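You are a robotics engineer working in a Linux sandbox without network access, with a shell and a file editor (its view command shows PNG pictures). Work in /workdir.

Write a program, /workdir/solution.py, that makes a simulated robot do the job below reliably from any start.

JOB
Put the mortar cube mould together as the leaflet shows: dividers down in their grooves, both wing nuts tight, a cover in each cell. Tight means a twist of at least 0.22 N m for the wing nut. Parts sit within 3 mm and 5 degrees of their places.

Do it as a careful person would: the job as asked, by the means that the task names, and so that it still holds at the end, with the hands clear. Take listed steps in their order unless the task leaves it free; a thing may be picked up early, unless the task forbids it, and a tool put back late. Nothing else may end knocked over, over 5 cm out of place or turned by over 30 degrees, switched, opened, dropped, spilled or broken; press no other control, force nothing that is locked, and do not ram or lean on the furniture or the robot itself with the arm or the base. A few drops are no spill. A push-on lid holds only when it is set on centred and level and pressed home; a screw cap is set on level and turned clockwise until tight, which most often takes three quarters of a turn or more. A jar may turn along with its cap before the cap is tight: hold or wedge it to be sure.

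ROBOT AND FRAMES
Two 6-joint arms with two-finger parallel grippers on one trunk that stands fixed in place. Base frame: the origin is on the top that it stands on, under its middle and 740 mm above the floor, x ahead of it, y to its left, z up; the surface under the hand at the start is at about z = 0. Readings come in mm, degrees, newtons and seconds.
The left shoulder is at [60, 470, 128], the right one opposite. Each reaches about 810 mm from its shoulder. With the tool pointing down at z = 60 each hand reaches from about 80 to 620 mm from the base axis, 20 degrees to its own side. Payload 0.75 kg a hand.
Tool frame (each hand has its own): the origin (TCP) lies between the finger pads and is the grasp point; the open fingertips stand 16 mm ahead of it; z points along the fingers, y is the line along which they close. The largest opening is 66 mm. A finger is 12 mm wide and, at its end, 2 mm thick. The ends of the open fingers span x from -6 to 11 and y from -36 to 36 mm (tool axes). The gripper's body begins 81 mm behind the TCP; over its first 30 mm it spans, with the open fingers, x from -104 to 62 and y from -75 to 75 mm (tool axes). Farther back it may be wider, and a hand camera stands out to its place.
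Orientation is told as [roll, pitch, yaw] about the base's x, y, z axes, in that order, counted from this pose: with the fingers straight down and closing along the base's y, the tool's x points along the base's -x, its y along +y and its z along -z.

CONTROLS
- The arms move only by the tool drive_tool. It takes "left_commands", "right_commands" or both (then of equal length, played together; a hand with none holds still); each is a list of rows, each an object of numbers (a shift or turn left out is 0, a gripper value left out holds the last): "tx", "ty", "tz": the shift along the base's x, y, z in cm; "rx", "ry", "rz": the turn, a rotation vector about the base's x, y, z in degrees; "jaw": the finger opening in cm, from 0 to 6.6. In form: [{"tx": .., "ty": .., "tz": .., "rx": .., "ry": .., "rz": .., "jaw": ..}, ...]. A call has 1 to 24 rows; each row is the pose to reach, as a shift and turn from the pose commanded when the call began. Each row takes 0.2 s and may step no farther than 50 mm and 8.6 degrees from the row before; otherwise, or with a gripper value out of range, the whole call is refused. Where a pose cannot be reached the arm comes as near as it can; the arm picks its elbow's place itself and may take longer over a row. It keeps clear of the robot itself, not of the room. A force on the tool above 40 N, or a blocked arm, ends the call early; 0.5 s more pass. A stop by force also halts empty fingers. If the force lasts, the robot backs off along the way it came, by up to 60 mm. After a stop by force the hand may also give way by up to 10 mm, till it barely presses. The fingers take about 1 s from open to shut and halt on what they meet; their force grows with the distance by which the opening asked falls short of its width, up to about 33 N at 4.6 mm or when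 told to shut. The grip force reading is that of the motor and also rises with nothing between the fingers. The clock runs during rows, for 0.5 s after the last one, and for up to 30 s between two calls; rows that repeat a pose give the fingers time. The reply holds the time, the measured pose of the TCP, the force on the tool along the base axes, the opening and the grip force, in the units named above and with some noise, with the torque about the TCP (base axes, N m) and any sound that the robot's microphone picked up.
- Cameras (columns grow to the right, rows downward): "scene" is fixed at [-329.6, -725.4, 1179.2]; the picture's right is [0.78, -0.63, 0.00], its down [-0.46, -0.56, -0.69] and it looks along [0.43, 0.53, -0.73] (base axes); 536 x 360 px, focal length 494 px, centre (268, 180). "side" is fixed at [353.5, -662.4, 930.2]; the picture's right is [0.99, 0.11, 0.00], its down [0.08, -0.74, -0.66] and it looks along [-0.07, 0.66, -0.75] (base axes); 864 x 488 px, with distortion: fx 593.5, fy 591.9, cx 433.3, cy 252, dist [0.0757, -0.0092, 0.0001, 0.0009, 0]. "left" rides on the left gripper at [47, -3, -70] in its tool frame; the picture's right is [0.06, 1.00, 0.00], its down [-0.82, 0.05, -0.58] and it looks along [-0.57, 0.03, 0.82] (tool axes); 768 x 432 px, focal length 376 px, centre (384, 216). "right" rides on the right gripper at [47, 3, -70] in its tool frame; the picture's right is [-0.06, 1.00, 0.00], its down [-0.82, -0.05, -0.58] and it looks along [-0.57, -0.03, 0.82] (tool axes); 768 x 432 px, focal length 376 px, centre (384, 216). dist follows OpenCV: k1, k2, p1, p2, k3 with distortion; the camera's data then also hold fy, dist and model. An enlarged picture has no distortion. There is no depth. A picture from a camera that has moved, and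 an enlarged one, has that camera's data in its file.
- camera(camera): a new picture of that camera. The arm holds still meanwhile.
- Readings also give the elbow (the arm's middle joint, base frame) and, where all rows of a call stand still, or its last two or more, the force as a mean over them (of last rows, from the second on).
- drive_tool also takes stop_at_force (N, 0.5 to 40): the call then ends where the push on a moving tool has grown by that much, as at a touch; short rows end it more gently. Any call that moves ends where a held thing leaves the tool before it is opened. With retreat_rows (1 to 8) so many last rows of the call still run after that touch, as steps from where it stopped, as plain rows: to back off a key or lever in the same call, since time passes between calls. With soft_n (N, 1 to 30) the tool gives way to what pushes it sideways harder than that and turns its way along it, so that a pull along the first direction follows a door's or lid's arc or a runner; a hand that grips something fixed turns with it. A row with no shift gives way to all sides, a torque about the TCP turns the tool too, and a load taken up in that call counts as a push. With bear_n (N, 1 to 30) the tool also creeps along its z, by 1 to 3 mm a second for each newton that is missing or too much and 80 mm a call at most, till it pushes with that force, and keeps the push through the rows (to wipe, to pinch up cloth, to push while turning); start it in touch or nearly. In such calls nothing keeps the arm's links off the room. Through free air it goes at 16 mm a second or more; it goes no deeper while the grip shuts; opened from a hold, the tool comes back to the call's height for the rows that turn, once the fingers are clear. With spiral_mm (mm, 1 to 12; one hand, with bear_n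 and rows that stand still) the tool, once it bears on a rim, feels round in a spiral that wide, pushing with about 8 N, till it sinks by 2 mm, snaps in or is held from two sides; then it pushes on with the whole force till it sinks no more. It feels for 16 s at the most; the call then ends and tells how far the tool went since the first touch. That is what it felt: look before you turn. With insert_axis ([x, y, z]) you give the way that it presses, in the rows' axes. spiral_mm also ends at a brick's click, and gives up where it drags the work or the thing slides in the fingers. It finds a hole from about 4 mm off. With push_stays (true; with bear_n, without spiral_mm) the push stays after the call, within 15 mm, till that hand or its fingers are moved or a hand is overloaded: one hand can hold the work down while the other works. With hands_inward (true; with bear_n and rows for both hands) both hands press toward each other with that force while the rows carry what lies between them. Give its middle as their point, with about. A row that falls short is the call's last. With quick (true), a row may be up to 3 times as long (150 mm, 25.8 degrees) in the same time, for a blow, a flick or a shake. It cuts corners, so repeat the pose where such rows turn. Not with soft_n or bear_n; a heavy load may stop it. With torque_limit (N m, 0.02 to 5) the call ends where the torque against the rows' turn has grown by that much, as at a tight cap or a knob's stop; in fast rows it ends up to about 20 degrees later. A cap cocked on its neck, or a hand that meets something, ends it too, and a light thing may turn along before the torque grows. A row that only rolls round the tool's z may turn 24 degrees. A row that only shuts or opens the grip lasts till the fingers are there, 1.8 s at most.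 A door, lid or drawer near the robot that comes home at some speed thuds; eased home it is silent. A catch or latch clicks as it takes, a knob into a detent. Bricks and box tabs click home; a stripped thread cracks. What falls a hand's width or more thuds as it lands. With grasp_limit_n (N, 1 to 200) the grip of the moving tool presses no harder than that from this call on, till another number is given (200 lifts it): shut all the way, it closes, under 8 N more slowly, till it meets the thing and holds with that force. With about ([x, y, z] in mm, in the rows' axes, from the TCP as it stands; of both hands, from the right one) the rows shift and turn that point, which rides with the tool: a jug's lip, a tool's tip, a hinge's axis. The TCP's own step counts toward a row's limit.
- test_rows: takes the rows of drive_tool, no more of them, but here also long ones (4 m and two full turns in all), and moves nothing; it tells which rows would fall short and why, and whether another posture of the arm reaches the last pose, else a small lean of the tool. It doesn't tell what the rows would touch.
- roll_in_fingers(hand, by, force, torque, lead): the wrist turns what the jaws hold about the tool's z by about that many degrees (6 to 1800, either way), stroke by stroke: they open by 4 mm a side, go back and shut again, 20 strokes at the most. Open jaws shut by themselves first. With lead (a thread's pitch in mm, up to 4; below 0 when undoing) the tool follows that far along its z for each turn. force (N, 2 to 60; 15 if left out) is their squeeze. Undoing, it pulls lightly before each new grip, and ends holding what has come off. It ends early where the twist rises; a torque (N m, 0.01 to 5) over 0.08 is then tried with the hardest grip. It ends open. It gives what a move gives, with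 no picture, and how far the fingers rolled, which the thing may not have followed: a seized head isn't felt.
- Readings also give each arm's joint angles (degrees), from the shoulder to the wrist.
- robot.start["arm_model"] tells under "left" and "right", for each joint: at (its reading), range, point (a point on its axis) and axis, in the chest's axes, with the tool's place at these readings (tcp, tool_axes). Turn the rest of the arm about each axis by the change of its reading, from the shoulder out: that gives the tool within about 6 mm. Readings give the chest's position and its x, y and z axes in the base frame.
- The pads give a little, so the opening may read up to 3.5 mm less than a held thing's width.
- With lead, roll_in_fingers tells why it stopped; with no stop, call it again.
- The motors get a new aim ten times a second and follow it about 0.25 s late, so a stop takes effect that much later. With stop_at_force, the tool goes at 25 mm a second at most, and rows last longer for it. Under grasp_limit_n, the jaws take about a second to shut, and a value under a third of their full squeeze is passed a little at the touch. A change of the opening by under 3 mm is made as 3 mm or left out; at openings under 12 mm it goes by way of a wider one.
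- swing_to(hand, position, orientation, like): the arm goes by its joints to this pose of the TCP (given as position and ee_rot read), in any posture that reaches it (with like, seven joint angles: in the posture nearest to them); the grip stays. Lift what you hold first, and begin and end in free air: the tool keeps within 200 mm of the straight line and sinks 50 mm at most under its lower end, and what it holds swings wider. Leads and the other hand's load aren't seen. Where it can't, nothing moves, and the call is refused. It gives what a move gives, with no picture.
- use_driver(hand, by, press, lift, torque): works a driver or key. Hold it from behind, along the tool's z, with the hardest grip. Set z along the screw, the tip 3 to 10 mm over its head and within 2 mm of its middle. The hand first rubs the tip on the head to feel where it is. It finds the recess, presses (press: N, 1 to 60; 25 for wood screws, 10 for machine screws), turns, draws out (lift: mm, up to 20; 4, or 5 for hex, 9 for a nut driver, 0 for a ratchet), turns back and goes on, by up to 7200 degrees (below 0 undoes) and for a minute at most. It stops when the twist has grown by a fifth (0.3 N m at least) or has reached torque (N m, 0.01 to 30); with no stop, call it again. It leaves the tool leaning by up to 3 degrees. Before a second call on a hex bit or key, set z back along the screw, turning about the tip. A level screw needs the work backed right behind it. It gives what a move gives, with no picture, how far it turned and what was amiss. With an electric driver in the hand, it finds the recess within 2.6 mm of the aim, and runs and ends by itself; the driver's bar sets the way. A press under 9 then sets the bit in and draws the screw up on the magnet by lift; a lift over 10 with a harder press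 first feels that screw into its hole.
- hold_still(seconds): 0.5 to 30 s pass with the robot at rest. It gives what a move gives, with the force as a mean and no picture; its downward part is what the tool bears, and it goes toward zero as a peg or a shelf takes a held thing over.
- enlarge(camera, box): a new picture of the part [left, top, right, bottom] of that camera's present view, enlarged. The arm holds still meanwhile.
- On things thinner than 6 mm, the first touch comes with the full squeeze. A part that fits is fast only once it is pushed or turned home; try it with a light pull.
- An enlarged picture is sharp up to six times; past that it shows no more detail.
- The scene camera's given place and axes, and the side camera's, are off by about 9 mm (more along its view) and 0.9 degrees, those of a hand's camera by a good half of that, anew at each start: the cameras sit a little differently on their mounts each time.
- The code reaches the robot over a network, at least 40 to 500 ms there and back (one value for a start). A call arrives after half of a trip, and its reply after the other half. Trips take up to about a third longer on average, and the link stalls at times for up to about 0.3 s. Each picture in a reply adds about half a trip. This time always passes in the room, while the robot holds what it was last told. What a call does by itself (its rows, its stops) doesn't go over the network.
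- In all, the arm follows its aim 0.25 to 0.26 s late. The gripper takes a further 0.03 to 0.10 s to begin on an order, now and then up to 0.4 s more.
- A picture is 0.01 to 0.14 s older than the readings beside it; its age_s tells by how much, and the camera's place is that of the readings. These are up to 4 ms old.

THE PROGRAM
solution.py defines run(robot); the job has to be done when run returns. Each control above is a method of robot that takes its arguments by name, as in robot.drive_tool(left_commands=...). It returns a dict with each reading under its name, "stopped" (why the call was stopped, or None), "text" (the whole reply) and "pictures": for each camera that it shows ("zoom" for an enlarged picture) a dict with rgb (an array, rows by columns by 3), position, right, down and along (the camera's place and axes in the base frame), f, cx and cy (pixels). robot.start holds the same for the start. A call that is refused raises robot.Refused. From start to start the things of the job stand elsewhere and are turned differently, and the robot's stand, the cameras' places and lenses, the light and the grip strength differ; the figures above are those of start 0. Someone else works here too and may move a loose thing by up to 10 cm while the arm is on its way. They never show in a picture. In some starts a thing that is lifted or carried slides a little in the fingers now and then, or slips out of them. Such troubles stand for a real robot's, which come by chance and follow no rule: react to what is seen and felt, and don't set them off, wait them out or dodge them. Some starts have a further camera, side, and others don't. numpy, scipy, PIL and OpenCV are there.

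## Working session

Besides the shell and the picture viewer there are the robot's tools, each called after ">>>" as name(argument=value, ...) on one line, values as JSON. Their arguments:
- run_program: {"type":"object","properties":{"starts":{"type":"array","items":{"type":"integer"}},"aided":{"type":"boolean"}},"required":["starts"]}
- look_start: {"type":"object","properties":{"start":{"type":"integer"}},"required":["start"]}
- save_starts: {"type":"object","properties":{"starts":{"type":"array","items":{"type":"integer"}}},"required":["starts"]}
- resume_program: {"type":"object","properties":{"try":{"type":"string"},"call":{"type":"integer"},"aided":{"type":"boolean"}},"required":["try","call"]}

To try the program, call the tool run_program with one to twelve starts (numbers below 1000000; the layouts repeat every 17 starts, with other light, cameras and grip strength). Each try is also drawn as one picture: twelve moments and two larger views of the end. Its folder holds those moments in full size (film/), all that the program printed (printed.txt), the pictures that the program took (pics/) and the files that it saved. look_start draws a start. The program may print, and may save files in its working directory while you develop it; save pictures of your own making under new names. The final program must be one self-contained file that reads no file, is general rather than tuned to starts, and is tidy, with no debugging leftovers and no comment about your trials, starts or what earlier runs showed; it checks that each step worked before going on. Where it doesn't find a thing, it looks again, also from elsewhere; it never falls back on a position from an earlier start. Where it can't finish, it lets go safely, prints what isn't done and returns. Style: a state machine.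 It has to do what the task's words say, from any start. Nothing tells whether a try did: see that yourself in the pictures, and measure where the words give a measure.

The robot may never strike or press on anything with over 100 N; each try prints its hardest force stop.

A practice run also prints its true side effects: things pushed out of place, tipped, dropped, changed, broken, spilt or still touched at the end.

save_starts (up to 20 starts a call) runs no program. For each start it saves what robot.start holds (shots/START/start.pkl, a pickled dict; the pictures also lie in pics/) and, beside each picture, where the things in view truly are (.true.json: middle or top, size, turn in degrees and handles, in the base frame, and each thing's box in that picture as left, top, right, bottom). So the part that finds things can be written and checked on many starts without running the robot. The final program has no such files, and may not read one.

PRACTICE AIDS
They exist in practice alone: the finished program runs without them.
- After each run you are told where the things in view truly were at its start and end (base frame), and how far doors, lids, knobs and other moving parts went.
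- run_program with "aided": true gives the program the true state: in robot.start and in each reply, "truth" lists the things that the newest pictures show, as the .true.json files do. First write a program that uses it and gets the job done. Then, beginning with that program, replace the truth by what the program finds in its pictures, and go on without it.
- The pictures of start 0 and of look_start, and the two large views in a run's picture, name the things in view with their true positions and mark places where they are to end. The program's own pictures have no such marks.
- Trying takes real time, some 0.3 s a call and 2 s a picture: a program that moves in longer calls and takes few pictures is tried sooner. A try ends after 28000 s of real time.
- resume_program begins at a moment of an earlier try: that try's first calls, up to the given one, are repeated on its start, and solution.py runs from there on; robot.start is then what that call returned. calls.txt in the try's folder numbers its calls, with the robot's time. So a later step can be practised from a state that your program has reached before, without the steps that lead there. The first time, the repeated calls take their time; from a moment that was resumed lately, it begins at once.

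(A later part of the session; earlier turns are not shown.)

```bash
cd /workdir && cat src/e_bench.py
```

```text
# ---------------------------------------------------------------- what stands on the bench


class Part(Body):
    """A thing at its pose on the table, on another thing or in a hand.

    A lost part keeps the pose where it was last thought to be.
    """

    def __init__(self, shape):
        self.shape, self.pose = shape, Pose(UPRIGHT, (0, 0))
        self.put(frame(X * 5000), (0, 0))
        self.lost, self.seat = True, None

    def put(self, T, sigma, on=None, rest=UPRIGHT):
        """T is told in the base frame; on carries it from now on, and sigma is told for T before the step rest."""
        self.on = on
        self.pose.expect((inv(on.T) if on else np.eye(4)) @ T @ inv(rest), sigma)
        self.chain = (on, self.pose, rest) if on else (self.pose, rest)

    def lay(self, T, shift, twist):
        """Put it on the table under T, with so many mm and degrees of doubt."""
        T, rest = settled(self.shape, T)
        self.put(T, flatly(shift, twist), rest=rest)
        self.seat = None

    def doubt(self, shift, twist):
        """Its present doubt, but so many mm and degrees at least in the ways that it can move."""
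        return np.maximum(self.pose.doubt, np.repeat([shift, twist], 3)) * (self.pose.sigma > 0)


class Terrain:
    """The height of everything on the bench, as maps that are grown by some margins."""

    CELL, CORNER, SIZE = 1.5, np.array([-120.0, -640.0]), (640, 950)
    MARGINS = np.array([1.5, 4.5, 12.0, 24.0])

    def __init__(self, bodies):
        height, maps, grown = np.full(self.SIZE[::-1], -99, np.float32), [], 0
        for points in sorted((carry(b.T, s.points) for b in bodies for s in b.shape.solids), key=lambda p: p[:, 2].max()):
            outline = cv2.convexHull(((points[:, :2] - self.CORNER) / self.CELL * 16).astype(np.int32))
            cv2.fillConvexPoly(height, outline, float(points[:, 2].max()), shift=4)
        for margin in self.MARGINS:
            across = 2 * round((margin - grown) / self.CELL) + 1
            height, grown = cv2.dilate(height, cv2.getStructuringElement(cv2.MORPH_ELLIPSE, (across, across))), margin
            maps.append(height + 0.8 * margin)
        self.maps = np.stack(maps, -1).reshape(-1, len(maps))

    def room(self, poses, points):
        """For each pose: the widest margin that the points keep from everything, and their least height."""
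        shape, margins, lowest = poses.shape[:-2], [], []
        points = np.c_[points, np.ones(len(points))].T.astype(np.float32)
        for some in np.array_split(poses.reshape(-1, 4, 4).astype(np.float32), poses.size // 8000 + 1):
            x, y, z = np.moveaxis(some[:, :3] @ points, 1, 0)
            column, row = ((((v - corner) / self.CELL + 0.5).astype(np.int32)).clip(0, size - 1)
                           for v, corner, size in zip((x, y), self.CORNER, self.SIZE))
            clear = (z[..., None] > self.maps[row * self.SIZE[0] + column]).all(1)
            margins.append(np.r_[0, self.MARGINS][clear.sum(1)])
            lowest.append(z.min(1))
        return np.concatenate(margins).reshape(shape), np.concatenate(lowest).reshape(shape)

    def hand_room(self, hands, opening):
        """The margins of the fingers and of the palm, with the table counted in."""
        margin, lowest = self.room(hands, finger_skin(opening))
        return margin * (lowest > 0.5), np.minimum(*self.room(hands, PALM.skin))


class Bench:
    """The robot's knowledge of the things around it, and the looks that keep it true."""

    AREA = (30, -380), (680, 620)

    def __init__(self, robot):
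        self.robot, self.arms = robot, [Arm(robot, "left"), Arm(robot, "right")]
        self.kit = [Part(shape) for shape, count in KIT.items() for _ in range(count)]
        (self.plate,), (rack,) = self.all(PLATE), self.all(RACK)
        for divider, x in zip(self.all(DIVIDER), RACK_SLOTS):
            divider.put(rack.T @ flat(x, 0, 0, RACK_FLOOR), (0.5, 1, 0.2, 0.2, 1, 0.5), rack.pose)
        self.leaflet, self.extent = None, np.array([(60.0, -200), (540, 575)])
        self.scene = robot.camera(camera="scene")["pictures"]["scene"]
        self.overhead = Pose(camera_frame(self.scene), (11, 0.7))

    def all(self, shape):
        return [p for p in self.kit if p.shape is shape]

    def group(self, part):
        """A part and what it carries."""
        return [part] + [p for p in self.kit if p.on is part.pose]

    def missing(self):
        """The lost parts, without those that are lost with what carries them."""
        lost = [p for p in self.kit if p.lost]
        return [p for p in lost if not any(p.on is other.pose for other in lost)]

    def mark(self, part, lost):
        for member in self.group(part):
            member.lost = lost
        if not lost:
            self.take_in(part)

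    def take_in(self, body):
        """Count the table as free up to where this body stands."""
        points = np.vstack([self.extent, carry(body.T, body.shape.points)[:, :2]])
        self.extent = np.array([points.min(0), points.max(0)])

    def fixtures(self):
        shift = np.mean([arm.calibration.shift for arm in self.arms], 0)
        return [Body(STAND, frame(shift))] + [self.leaflet] * bool(self.leaflet)

    def borders(self):
        """What may stand beyond the kit: the room's walls, and other work to the right."""
        right, (back, left) = self.extent[0, 1] - 18, self.extent[1] + 18
        foot = self.leaflet.T[0, 3] if self.leaflet else back
        blocks = [((-200, left, 0), (1000, 1000, 900)), ((back, -1000, 0), (1000, 1000, 900)),
                  ((150, -1000, 0), (back, right, 60)), ((150, -1000, 0), (back, right - 100, 100)),
                  ((foot, -1000, 0), (1000, right - 60, 300))]
        return [Body(block_shape(low, high), UPRIGHT) for low, high in blocks]

    def terrain(self, but=None):
        away = [but] + [arm.held for arm in self.arms]
        return Terrain([p for p in self.kit if p not in away] + self.fixtures() + self.borders())

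    def furnish(self, view, through=None):
        """Tell a view what stands in it; through is the arm whose camera it is."""
        view.bodies, view.screens = list(self.kit), self.fixtures()
        for arm in self.arms:
            hand = gripper(arm.hand, arm.gap)
            view.screens += hand[:2] if arm is through else hand + arm.limbs()
        return view

    def hand_view(self, arm):
        return self.furnish(View(self.robot.camera(camera=arm.name)["pictures"][arm.name], arm.hand, arm.mount), arm)

    def enlarged(self, low, high):
        return self.robot.enlarge(camera="scene", box=[*map(float, low), *map(float, high)])["pictures"]["zoom"]

    def scene_view(self, point, zoom):
        """An enlarged picture of the scene camera round a point."""
        whole = View(self.scene, self.overhead)
        half = whole.size / zoom / 2
        middle = whole.project(point)[0].clip(half, whole.size - half)
        return self.furnish(View(self.enlarged(middle - half, middle + half), self.overhead))

    def overview(self):
        """All that the scene camera sees, put together from nine enlarged pictures at one exposure."""
        whole = self.robot.camera(camera="scene")["pictures"]["scene"]["rgb"]
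        height, width = whole.shape[:2]
        rgb, third = cv2.resize(whole, None, fx=3, fy=3).astype(np.float32), np.array([width, height]) / 3
        for i, j in itertools.product((2, 1, 0), repeat=2):
            tile, patch = self.enlarged(third * (i, j), third * (i + 1, j + 1)), rgb[j * height:, i * width:][:height, :width]
            patch[:] = tile["rgb"] * np.median((patch + 1) / (tile["rgb"] + 1.0), (0, 1))
        return self.furnish(View(tile | {"rgb": rgb}, self.overhead))

    def find_leaflet(self, view):
        """Find the leaflet on its stand, which is in the way of hands and cameras."""
        self.leaflet = None
        self.furnish(view).bodies = []
        for _, T in Search(view, *self.AREA).guesses(Pattern([(LEAFLET, UPRIGHT)], 360), 1):
            pose = Pose(T, flatly(8, 1))
            view.bodies = [Body(LEAFLET, pose)]
            Fit([view], [pose])
            self.leaflet = Body(LEAFLET, pose.T)
            self.take_in(self.leaflet)
        self.furnish(view)

    def discover(self, view, far=False):
        """Find lost parts in a view. From far off, a place where one was missed counts for nothing."""
        if not self.missing():
            return
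        view.bodies = [p for p in self.kit if not p.lost]
        search = Search(view, *self.AREA)
        for shape in KIT:
            wanted = [p for p in self.missing() if p.shape is shape]
            missed, finds = [p.T[:3, 3] for p in wanted if far], []
            for rest in RESTS[shape] if wanted else ():
                members = [(p.shape, rest @ inv(wanted[0].T) @ p.T) for p in self.group(wanted[0])]
                pattern = Pattern(members, shape.period if rest is UPRIGHT and len(members) == 1 else 360)
                finds += [(weight, T @ rest) for weight, T in search.finds(pattern, len(wanted) + 3)]
            for _, T in sorted(finds, key=lambda find: -find[0]):
                found = Body(shape, T)
                clear = all(found.distance(p) > -2 and norm(found.middle - p.middle) > 15 for p in self.kit if not p.lost)
                if wanted and clear and all(norm(T[:3, 3] - place) > 8 for place in missed):
                    part = min(wanted, key=lambda p: norm(p.T[:3, 3] - T[:3, 3]))
                    wanted.remove(part)
                    part.lay(T, 2.5, 2)
                    self.mark(part, False)
                    for member in self.group(part):
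                        search.cover(member)

    def align_scene(self, views, free):
        """Fit the scene camera to the parts, or with free both to each other."""
        parts = [p for p in self.kit if not p.lost]
        loose = [p for p in parts if free and not p.on]
        for part in loose:
            part.lay(part.T, 12, 2)
        for view in views:
            view.bodies = parts
        self.overhead.expect(self.overhead.T, (11, 0.7) if free else (5, 0.3))
        Fit(views, [self.overhead] + [p.pose for p in loose], rounds=4)
        for part in loose:
            part.lay(part.T, *((0.15, 0.1) if part is self.plate else (2.5, 1.5)))

    def look(self, arm, part=None, doubt=None, scene=False):
        """Fit the hand and the things in sight to new pictures; what they don't bear out counts as lost.

        A part that is asked for may be off by its given doubt or some times more, and a held one
        may have swung round between the pads. Gives the hand's view.
        """
        views = [self.hand_view(arm)]
        if scene:
            views.append(self.scene_view(part.middle, 4 if part.shape.radius > 80 else 6))
        shown = [p for p in self.kit if p is part or any(len(Edges(view, p, 12)) > 3 for view in views)]
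        known = [p for p in shown if not p.lost]
        before = {p.pose: (p.pose.T, p.doubt(0.15, 0.1)) for p in shown}
        before[arm.hand] = arm.T, 1.5 * arm.calibration.doubt(arm.q) + np.repeat([0.5, 0.1], 3) * (1 + arm.load / 2)
        trials = []
        for more, swing in [(0, 0), (1.5, 0), (4, 0)] + [(2, a) for a in (15, -15, 32, -32, 50, -50) if arm.held]:
            for pose, (T, sigma) in before.items():
                pose.expect(T, sigma + more * np.repeat([0.7, 0.15], 3) * (pose is arm.hand))
            if part:
                part.pose.expect(part.pose.T @ frame(R=spin(Y, swing)), np.multiply(doubt, 1 + more))
            fit = Fit(views, list(before), rounds=3 if max(arm.hand.sigma) < 5 and not more else 4)
            shares = [fit.support(bodies)[0] for bodies in [known] + [[part]] * bool(part)]
            trials.append((np.mean(shares) - 0.012 * more - 0.001 * abs(swing), shares[0], {p: fit.support(self.group(p)) for p in shown},
                           {pose: (pose.T, pose.spread) for pose in before}))
            if min(shares) > 0.7 or not known:
                break
        _, share, supports, after = max(trials, key=lambda trial: trial[0])
        for pose, (T, spread) in after.items():
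            pose.T, pose.spread = T, spread
        sure, missing = share > 0.5, self.missing()
        for p, (support, length) in supports.items():
            if support < 0.5 or not sure:
                p.pose.expect(*before[p.pose])
            if p is part:
                self.mark(p, support < 0.5)
            elif length > 100 and p in missing and support > 0.65:
                self.mark(p, False)
            elif length > 100 and not p.on and support < 0.3 and arm.calibration.sightings:
                self.mark(p, True)
        hand = arm.hand.T if sure else arm.T
        if sure and not arm.held and arm.hand.doubt[3:].max() < 0.2:
            arm.calibration.learn(arm.q, arm.hand)
        arm.seen_at(hand)
        return views[0]

    def route(self, arm, goal, jaw=None):
        """Take the hand, and what it holds, to these joint angles over everything in the way."""
        terrain, routes = self.terrain(), []
        points = [finger_skin(max(arm.gap, jaw or 0)), PALM.skin]
        if arm.held:
            points.append(carry(chained(arm.held.chain[1:]), arm.held.shape.skin))

        def room(q):
            margin, lowest = terrain.room(arm.pose_at(q), np.vstack(points))
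            return np.minimum(margin, lowest / 2 - 6)

        def climb(q, lift, fold):
            """Up from q; a stretched arm moves its shoulder and its elbow one at a time."""
            flex = max(55 - q[2], 0)
            up, bends = lift + flex / 2, (0, flex, flex + fold) if flex else (fold,)
            return np.clip([q + [0, -up, bend, 0, up - bend, 0] for bend in bends], np.minimum(q, arm.low), arm.high)

        ends = room(np.array([arm.q, goal]))
        for lift, fold in ((0, 0), (6, 0), (12, 0), (20, 0), (20, 12), (30, 0), (35, 20)):
            marks = [arm.q, *climb(arm.q, lift, fold), *climb(goal, lift, fold)[::-1], goal]
            marks = np.vstack([np.linspace(a, b, 8) for a, b in zip(marks, marks[1:])])
            way = np.r_[0, np.cumsum(arm.duration(marks) + 1e-6)]

            def at(shares):
                return np.array([np.interp(shares * way[-1], way, column) for column in marks.T]).T

            passed = at(np.linspace(0, 1, int(3 * way[-1]) + 3)[1:-1])
            gone = [np.max(np.abs(passed - q) * [1, 1, 1, 0.5, 0.5, 0.3], 1) for q in (arm.q, goal)]
            wanted = np.min([min(end, 0.4 * end) + degrees - 1 for end, degrees in zip(ends, gone)], 0).clip(max=24)
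            routes.append((np.min(room(passed) - wanted), at(arm.eased(way[-1]))))
            if routes[-1][0] >= 0:
                break
        spare, path = max(routes, key=lambda route: route[0])
        if spare < -13:
            raise Trouble("no clear way for the %s hand" % arm.name)
        arm.follow(path, jaw)
        if np.abs(arm.q - goal).max() > 4:
            raise Trouble("the %s hand fell short" % arm.name)

    def park(self, but=None):
        """Take the arms out of each other's way and out of the scene camera's view."""
        for arm in self.arms:
            if arm is not but and np.abs(arm.q - arm.parked).max() > 4:
                self.route(arm, arm.parked)

    def reaches(self, arm, hands):
        self.park(but=arm)
        return arm.reaches(hands)

    def travel(self, arm, T, jaw=None):
        self.park(but=arm)
        self.route(arm, arm.joints(T), jaw)

    def gaze(self, arms, point, roll=0, distance=330):
        """Bring the camera of one of these arms to face a point, and give that arm; None where none can."""
        terrain = self.terrain()
        for tilt, arm in itertools.product((0, -20, 20, -35, 35), arms):
            x, y, _ = point - arm.shoulder
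            R = spin(Z, np.degrees(np.arctan2(y, x))) @ spin(Y, -tilt) @ spin(Z, roll) @ DOWN
            T = frame(point - R @ carry(arm.mount.T, Z * distance), R)
            if arm.room(arm.joints(T)) > 3 and min(terrain.hand_room(T, FULL_OPENING)) >= 24 and self.reaches(arm, [T]):
                self.travel(arm, T, FULL_OPENING)
                return arm
```

```bash
cd /workdir && cat src/g_plan.py src/h_wrench.py
```

```text
# ---------------------------------------------------------------- how to take a part and where to put it

PAD = np.array([4.0, 0, 8])
APPROACH = 45.0


class Grip:
    """A way to hold a part: the hand's pose in the part's frame, and the width between the pads.

    The open hand may come with a lean, which the part takes on as the fingers shut.
    Where the fingers would be in the way, or would make the part bind, they let it go so many mm early.
    """

    def __init__(self, point, closing, along, width, slack, back=0.0, cost=0.0, early=0.0, lean=0.0):
        R = np.c_[np.cross(closing, along), closing, along]
        self.T, self.coming = (frame(point, R @ spin(X, a)) @ frame(-PAD - back * Z) for a in (0, lean))
        self.width, self.opening, self.cost, self.early = width, min(width + slack, FULL_OPENING), cost, early


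def grips_of(shape):
    def family(point, closings, width, slack, tilts=range(-50, 51, 10), along=-Z, cost=0.0, leans=(), **more):
        ways = [(slack, 0, cost), (8, 0, cost + 1.5)] + [(slack, lean, cost + 1.5) for lean in leans]
        return [Grip(point, closing, spin(closing, tilt) @ along, width, play, cost=price, lean=lean, **more)
                for closing in closings for tilt in tilts for play, lean, price in ways]

    def around(step):
        return spin(Z, np.arange(0, 360, step)) @ X

    if shape is WALL:
        return family((0, 0, 34), (Y, -Y), 14, 16, leans=(-10, 10))
    if shape is DIVIDER:
        return family((0, 0, 39), (X, -X), 6, 13) + family((0, 0, 43), (Y, -Y), 57, 9, cost=2.5, early=18)
    if shape is COLLAR:
        return [g for side in (-1, 1) for g in family((0, side * 31.45, 12), (Y, -Y), 4, 16, early=24)]
    if shape is SPACER:
        return family((0, 0, 12), around(30), 22, 16)
    if shape is COVER:
        return family((0, 0, 31), around(30), 20, 18)
    return family((0, 0, 19), (X, -X), 44, 14, range(-120, 121, 10), back=2.5) + [
        g for along in (Y, -Y) for g in family((0, 0, 6.5), (Z, -Z), 13, 14, range(-30, 31, 10), along, back=4, cost=2)]


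GRIPS = {shape: grips_of(shape) for shape in (WALL, DIVIDER, COLLAR, SPACER, COVER, NUT)}


class Seat:
    """Where a part is to go: its poses that count as right, and how far below its entry it rests.

    From the height guided on down, the part slides home by itself.
    """

    def __init__(self, shape, poses, depth, guided=0.0, on=None):
        self.shape, self.poses, self.depth, self.guided, self.on = shape, np.array(poses), depth, guided, on

    def places(self):
        return self.on.T @ self.poses if self.on else self.poses

    def takes(self, part):
        """Count the part as fitted if it stands here, and tell whether it does."""
        T = inv(self.on.T) @ part.T
        pose = min(self.poses, key=lambda pose: abs(wrap(yaw_of(T) - yaw_of(pose))))
        off = step_between(pose, T)
        twist = abs(off[5]) if self.shape not in (SPACER, NUT) else 0
        right = not part.lost and norm(off[:2]) < 3 and abs(off[2]) < 2.5 and norm(off[3:5]) < 4.5 and twist < 5
        part.seat = self if right else None
        if right:
            part.put(self.on.T @ flat(*T[:2, 3], yaw_of(T), pose[2, 3]), flatly(0.3, 0.3), self.on)
        return right


def leaflet_steps(plate):
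    """The seats on the plate, step by step."""
    def seats(shape, places, z, top, guided, step):
        return [Seat(shape, [flat(x, 0, yaw, z) for yaw in range(0, 360, step)], top - z, guided, plate.pose) for x in places]

    studs = (STUD_X, -STUD_X)
    return [[Seat(WALL, [flat(0, y, yaw, PLATE_TOP)], PIN_TOP - PLATE_TOP, 5, plate.pose)
             for y, yaw in ((PIN_Y, 0), (-PIN_Y, 180))],
            seats(DIVIDER, GROOVES, PLATE_TOP, WALL_TOP, 28, 180),
            seats(COLLAR, [0], WALL_TOP, STUD_TOP, 30.5, 180),
            seats(SPACER, studs, LUG_TOP, STUD_TOP, 16, 15),
            seats(NUT, studs, THREAD_TOP, THREAD_TOP + 2, 2.5, 15),
            seats(COVER, CELLS, WALL_TOP - PLUG, WALL_TOP + 20, 3.5, 90)]


class Move:
    """One carry: the arm and the grip that take a part to one of a seat's poses."""

    def __init__(self, cost, part, arm, grip, seat, number):
        self.cost, self.part, self.arm, self.grip, self.seat, self.number = cost, part, arm, grip, seat, number

    @property
    def place(self):
        return self.seat.places()[self.number]

    @property
    def off(self):
        """Where the part is, from its place along the base's axes."""
        return self.part.T[:3, 3] - self.place[:3, 3]

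    @property
    def foot(self):
        """How high the corners of the part's foot are over its place."""
        points = self.part.shape.points
        return carry(inv(self.place) @ self.part.T, points[points[:, 2] < 0.1])[:, 2]

    @property
    def hold(self):
        """The hand's pose in the part's frame."""
        return inv(self.part.T) @ self.arm.hand.T

    def taking(self, back=0.0):
        return self.part.T @ self.grip.coming @ frame(-Z * back)

    def setting(self, height, aside=(0, 0)):
        """The hand's pose that has the part so high over its place."""
        return shifted(self.place, np.r_[aside, height]) @ (self.hold if self.arm.held and self.seat.on else self.grip.T)

    def in_reach(self, bench):
        taking = self.arm.held or bench.reaches(self.arm, [self.taking(APPROACH), self.taking()])
        return taking and bench.reaches(self.arm, [self.setting(self.seat.depth + 12), self.setting(self.grip.early)])


class Planner:
    """Chooses how a part gets to a seat with the most room, if need be by way of free spots on the table."""

    RELAY = 4.0

    def __init__(self, bench, part, carry=None):
        """With carry, the Move that has the part in hand, it goes on from the hold that the hand has.

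        Pressing the part on the table swings it between the pads, so there the like grips will do too.
        """
        self.bench, self.part, self.terrain = bench, part, bench.terrain(but=part)
        self.grips = list(GRIPS[part.shape])
        if carry:
            self.grips.append(copy.copy(carry.grip))
            self.grips[-1].T = carry.hold
        self.openings, self.costs, self.early = np.array([(g.opening, g.cost, g.early) for g in self.grips]).T
        if carry:
            off = np.array([step_between(carry.hold @ frame(PAD), g.T @ frame(PAD)) for g in self.grips])
            like = (norm(off[:, :3], axis=1) < 15) & (norm(off[:, [3, 5]], axis=1) < 15) & (np.abs(off[:, 4]) < 45)
            self.start = np.full((2, 1, len(self.grips)), np.inf)
            self.start[bench.arms.index(carry.arm), 0, like] = 4 + np.abs(off[like, 4]) / 10
            self.exact = np.where(np.arange(len(self.grips)) == len(self.grips) - 1, self.start - 4, np.inf)
        else:
            self.start = self.exact = self.taking(part.T[None])

    def strain(self, hands, wanted=True):
        """The cost, by arm, pose and grip, of the open hand being at all these poses; infinite where it cannot."""
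        hands, costs = np.array(hands), []
        for arm in self.bench.arms:
            costs.append(arm.strain(arm.joints(hands)).max(0))
        costs = np.where(wanted, costs, np.inf) + (np.degrees(np.arccos(-hands[0, ..., 2, 2].clip(-1, 1))) / 35) ** 2
        for hand in hands:
            for opening in set(self.openings):
                chosen = np.isfinite(costs).any(0) & (self.openings == opening)
                if chosen.any():
                    fingers, palm = self.terrain.hand_room(hand[chosen], opening)
                    cramped = ((3 / fingers.clip(1)) ** 2 + (12 / palm.clip(1)) ** 2) / len(hands)
                    costs[:, chosen] += np.where((fingers < 1) | (palm < 4), np.inf, cramped)
        return costs

    def taking(self, poses):
        hands = poses[:, None] @ [grip.coming for grip in self.grips]
        return self.costs + self.strain([hands @ frame(-Z * back) for back in (0, 20, APPROACH)])

    def setting(self, seat, wanted=True):
        hands = seat.places()[:, None] @ [grip.T for grip in self.grips]
        low = shifted(hands, np.outer(self.early * bool(seat.on), Z))
        return self.strain([low, shifted(hands, Z * (seat.depth + 8)), low @ frame(-Z * 30)], wanted)

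    def spots(self):
        """A seat made of poses on the table that are well clear of everything."""
        shape = self.part.shape
        x, y = np.mgrid[190:470:20, -230:340:20].reshape(2, -1)
        points = np.c_[x, y, 0 * x]
        rests = [LYING] + [frame(Z * 3, spin(X, lean)) for lean in (-20, 20)] if shape is NUT else [UPRIGHT]
        poses = frame(points)[:, None] @ frame(R=spin(Z, np.arange(0, 360, 30)))
        free = self.terrain.room(poses, np.vstack([shape.points, shape.skin[::3]]) * [1, 1, 0])[0] >= 12
        ring = np.vstack([r * spin(Z, np.arange(0, 360, 15)) @ X + Z * r / 2 for r in (25, 50, 80, 110)])
        openness = sum(self.terrain.room(frame(points), piece)[0] for piece in np.split(ring, 16))
        worth, chosen = np.where(free.any(1), openness - norm(points - [280, 0, 0], axis=1) / 5, -np.inf), []
        for _ in range(4):
            best = np.argmax(worth)
            if np.isfinite(worth[best]):
                chosen += [T @ rest for T in poses[best][free[best]] for rest in rests]
            worth[norm(points - points[best], axis=1) < 90] = -np.inf
        return Seat(shape, chosen, 6 + shape.radius / 4)

    def options(self, seats, relay):
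        """Seats that the part may go to next, with the costs from there on by arm, pose and grip."""
        options = [(seat, self.setting(seat, relay or np.isfinite(self.exact))) for seat in seats]
        if relay and len((spots := self.spots()).poses):
            by_spot = setting = self.setting(spots)
            if seats:
                retaking = self.taking(np.array([settled(spots.shape, T)[0] for T in spots.poses]))
                onward = np.min([costs.min(1, keepdims=True) for _, costs in options], 0)
                for _ in range(2):
                    by_spot = setting + self.RELAY + (retaking + onward).min((0, 2))[:, None]
                    onward = np.minimum(onward, by_spot.min(1, keepdims=True))
            options.append((spots, by_spot))
        return options

    def moves(self, seats, relay):
        """The cheapest few Moves toward these seats; with no seats, just to the table."""
        moves = []
        for seat, costs in self.options(seats, relay):
            costs = costs + (self.exact if seat.on else np.minimum(self.exact, self.start))
            for index in np.argsort(costs, None)[:40]:
                arm, number, grip = np.unravel_index(index, costs.shape)
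                if np.isfinite(costs.flat[index]):
                    moves.append(Move(costs.flat[index], self.part, self.bench.arms[arm], self.grips[grip], seat, number))
        return moves

# ---------------------------------------------------------------- turning a wing nut


class Wrench:
    """Open fingers that stand astride a nut's wings and turn it by rolling, half a turn for each stroke."""

    GAP, PLAY, LIFT = 29.0, 55.0, 28.0
    TIGHT = 0.5
    ROLL = np.eye(6)[5]

    def __init__(self, bench, nut):
        self.bench, self.nut, self.turned = bench, nut, 0.0
        self.stud = nut.seat.poses[0, :2, 3]
        self.place(yaw_of(nut.pose.T))
        self.arm, self.axis, self.low, self.high = self.stance()

    def place(self, yaw):
        """Put the nut on its stud, as far down as it has been turned."""
        z, plate = max(THREAD_TOP - self.turned / 360 * PITCH, SPACER_TOP), self.bench.plate.pose
        self.nut.put(plate.T @ flat(*self.stud, yaw, z), (0.2, 0.2, 0.5, 0, 0, 10), plate)

    def hands(self, arm, axis, rolls, lift):
        """The hand's poses at these readings of its last joint, so many mm above the wings' middle."""
        across = unit(np.cross(axis, X))
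        R = np.c_[np.cross(across, axis), across, axis] @ spin(Z, [0, 180])
        q = arm.joints(frame(self.nut.T[:3, 3] + Z * (17 + lift) - 8 * axis, R)).mean(0)
        return arm.pose_at(q + np.multiply.outer(np.asarray(rolls) - q[5], self.ROLL))

    def hand(self, roll, lift=0.0):
        return self.hands(self.arm, self.axis, roll, lift)

    def stance(self):
        """The arm, the tool's axis and the span of rolls that leave the most room."""
        terrain, rolls, stances = self.bench.terrain(but=self.nut), np.arange(-162.0, 163, 6), []
        axes = [-Z] + [spin(way, tilt) @ -Z for tilt in (7, 14, 21, 28) for way in spin(Z, np.arange(0, 360, 30)) @ X]
        for arm, axis in itertools.product(self.bench.arms, axes):
            hands = np.array([self.hands(arm, axis, rolls, lift) for lift in (SPACER_TOP - THREAD_TOP, self.LIFT)])
            strain = arm.strain(arm.joints(hands) * (1 - self.ROLL)).max()
            if np.isfinite(strain):
                fingers, palm = terrain.hand_room(hands, self.GAP)
                runs, count = ndimage.label(((fingers > 1) & (palm > 10)).all(0))
                span = max((rolls[runs == k + 1] for k in range(count)), key=len, default=[0])
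                if np.ptp(span) >= 215:
                    cost = (angle(axis, -Z) / 15) ** 2 + 2 * strain + (360 - np.ptp(span)) / 100
                    stances.append((cost, arm, axis, max(span[0], span[-1] - 300), span[-1]))
        if not stances:
            raise Trouble("no room to turn a wing nut")
        return min(stances, key=lambda stance: stance[0])[1:]

    def square(self):
        """The roll at which the wings run midway between the fingers, and the roll to come down at."""
        rolls = self.low - 35 + np.arange(0, 180, 2)
        roll = rolls[np.argmin(np.abs(self.hand(rolls)[:, :3, 1] @ self.nut.T[:3, 0]))]
        return roll, max(roll + 15, self.low)

    def stroke(self, by=180.0):
        """Turn the nut on by up to so many degrees. True once it is tight."""
        bench, arm, nut = self.bench, self.arm, self.nut
        bench.travel(arm, self.hand(self.square()[1], self.LIFT), self.GAP)
        bench.look(arm, nut, (0.4, 0.4, 1, 0, 0, 12))
        if nut.lost or norm(nut.pose.T[:2, 3] - self.stud) > 3:
            raise Trouble("a wing nut is not seen on its stud")
        self.place(yaw_of(nut.pose.T))
        square, entry = self.square()
        if abs(entry - arm.q[5]) > 40:
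            bench.travel(arm, self.hand(entry, self.LIFT))
        arm.slide(self.hand(entry, 20), 60)
        arm.settle(self.hand(entry, 20), 1.2, 2)
        arm.slide(self.hand(entry), 50)
        if arm.miss(self.hand(entry))[0][2] < -4:
            raise Trouble("the fingers came down on a wing")
        tight = self.roll(min(square + self.PLAY + by, self.high))
        turned = max(arm.q[5] - square - self.PLAY, 0)
        self.turned += turned
        self.place(yaw_of(nut.pose.T) - turned)
        arm.send([arm.aim - 20 * self.ROLL])
        arm.slide(self.hand(arm.q[5], self.LIFT), 100)
        return tight

    def roll(self, end):
        """Roll on to this reading of the last joint, by small steps where it goes hard. True where the nut holds."""
        arm, easy = self.arm, 3
        for _ in range(60):
            if easy >= 3:
                easy, aim = 0, arm.aim + (end - arm.q[5]) * self.ROLL
                if arm.send([aim], expect_stop=True, torque_limit=0.3) and arm.twist < 0.3:
                    break
            arm.send([arm.aim + 3 * self.ROLL])
            arm.wait()
            easy = easy + 1 if arm.twist < 0.2 else 0
            if arm.twist > self.TIGHT:
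                return True
            if arm.q[5] > end:
                break
        return False
```

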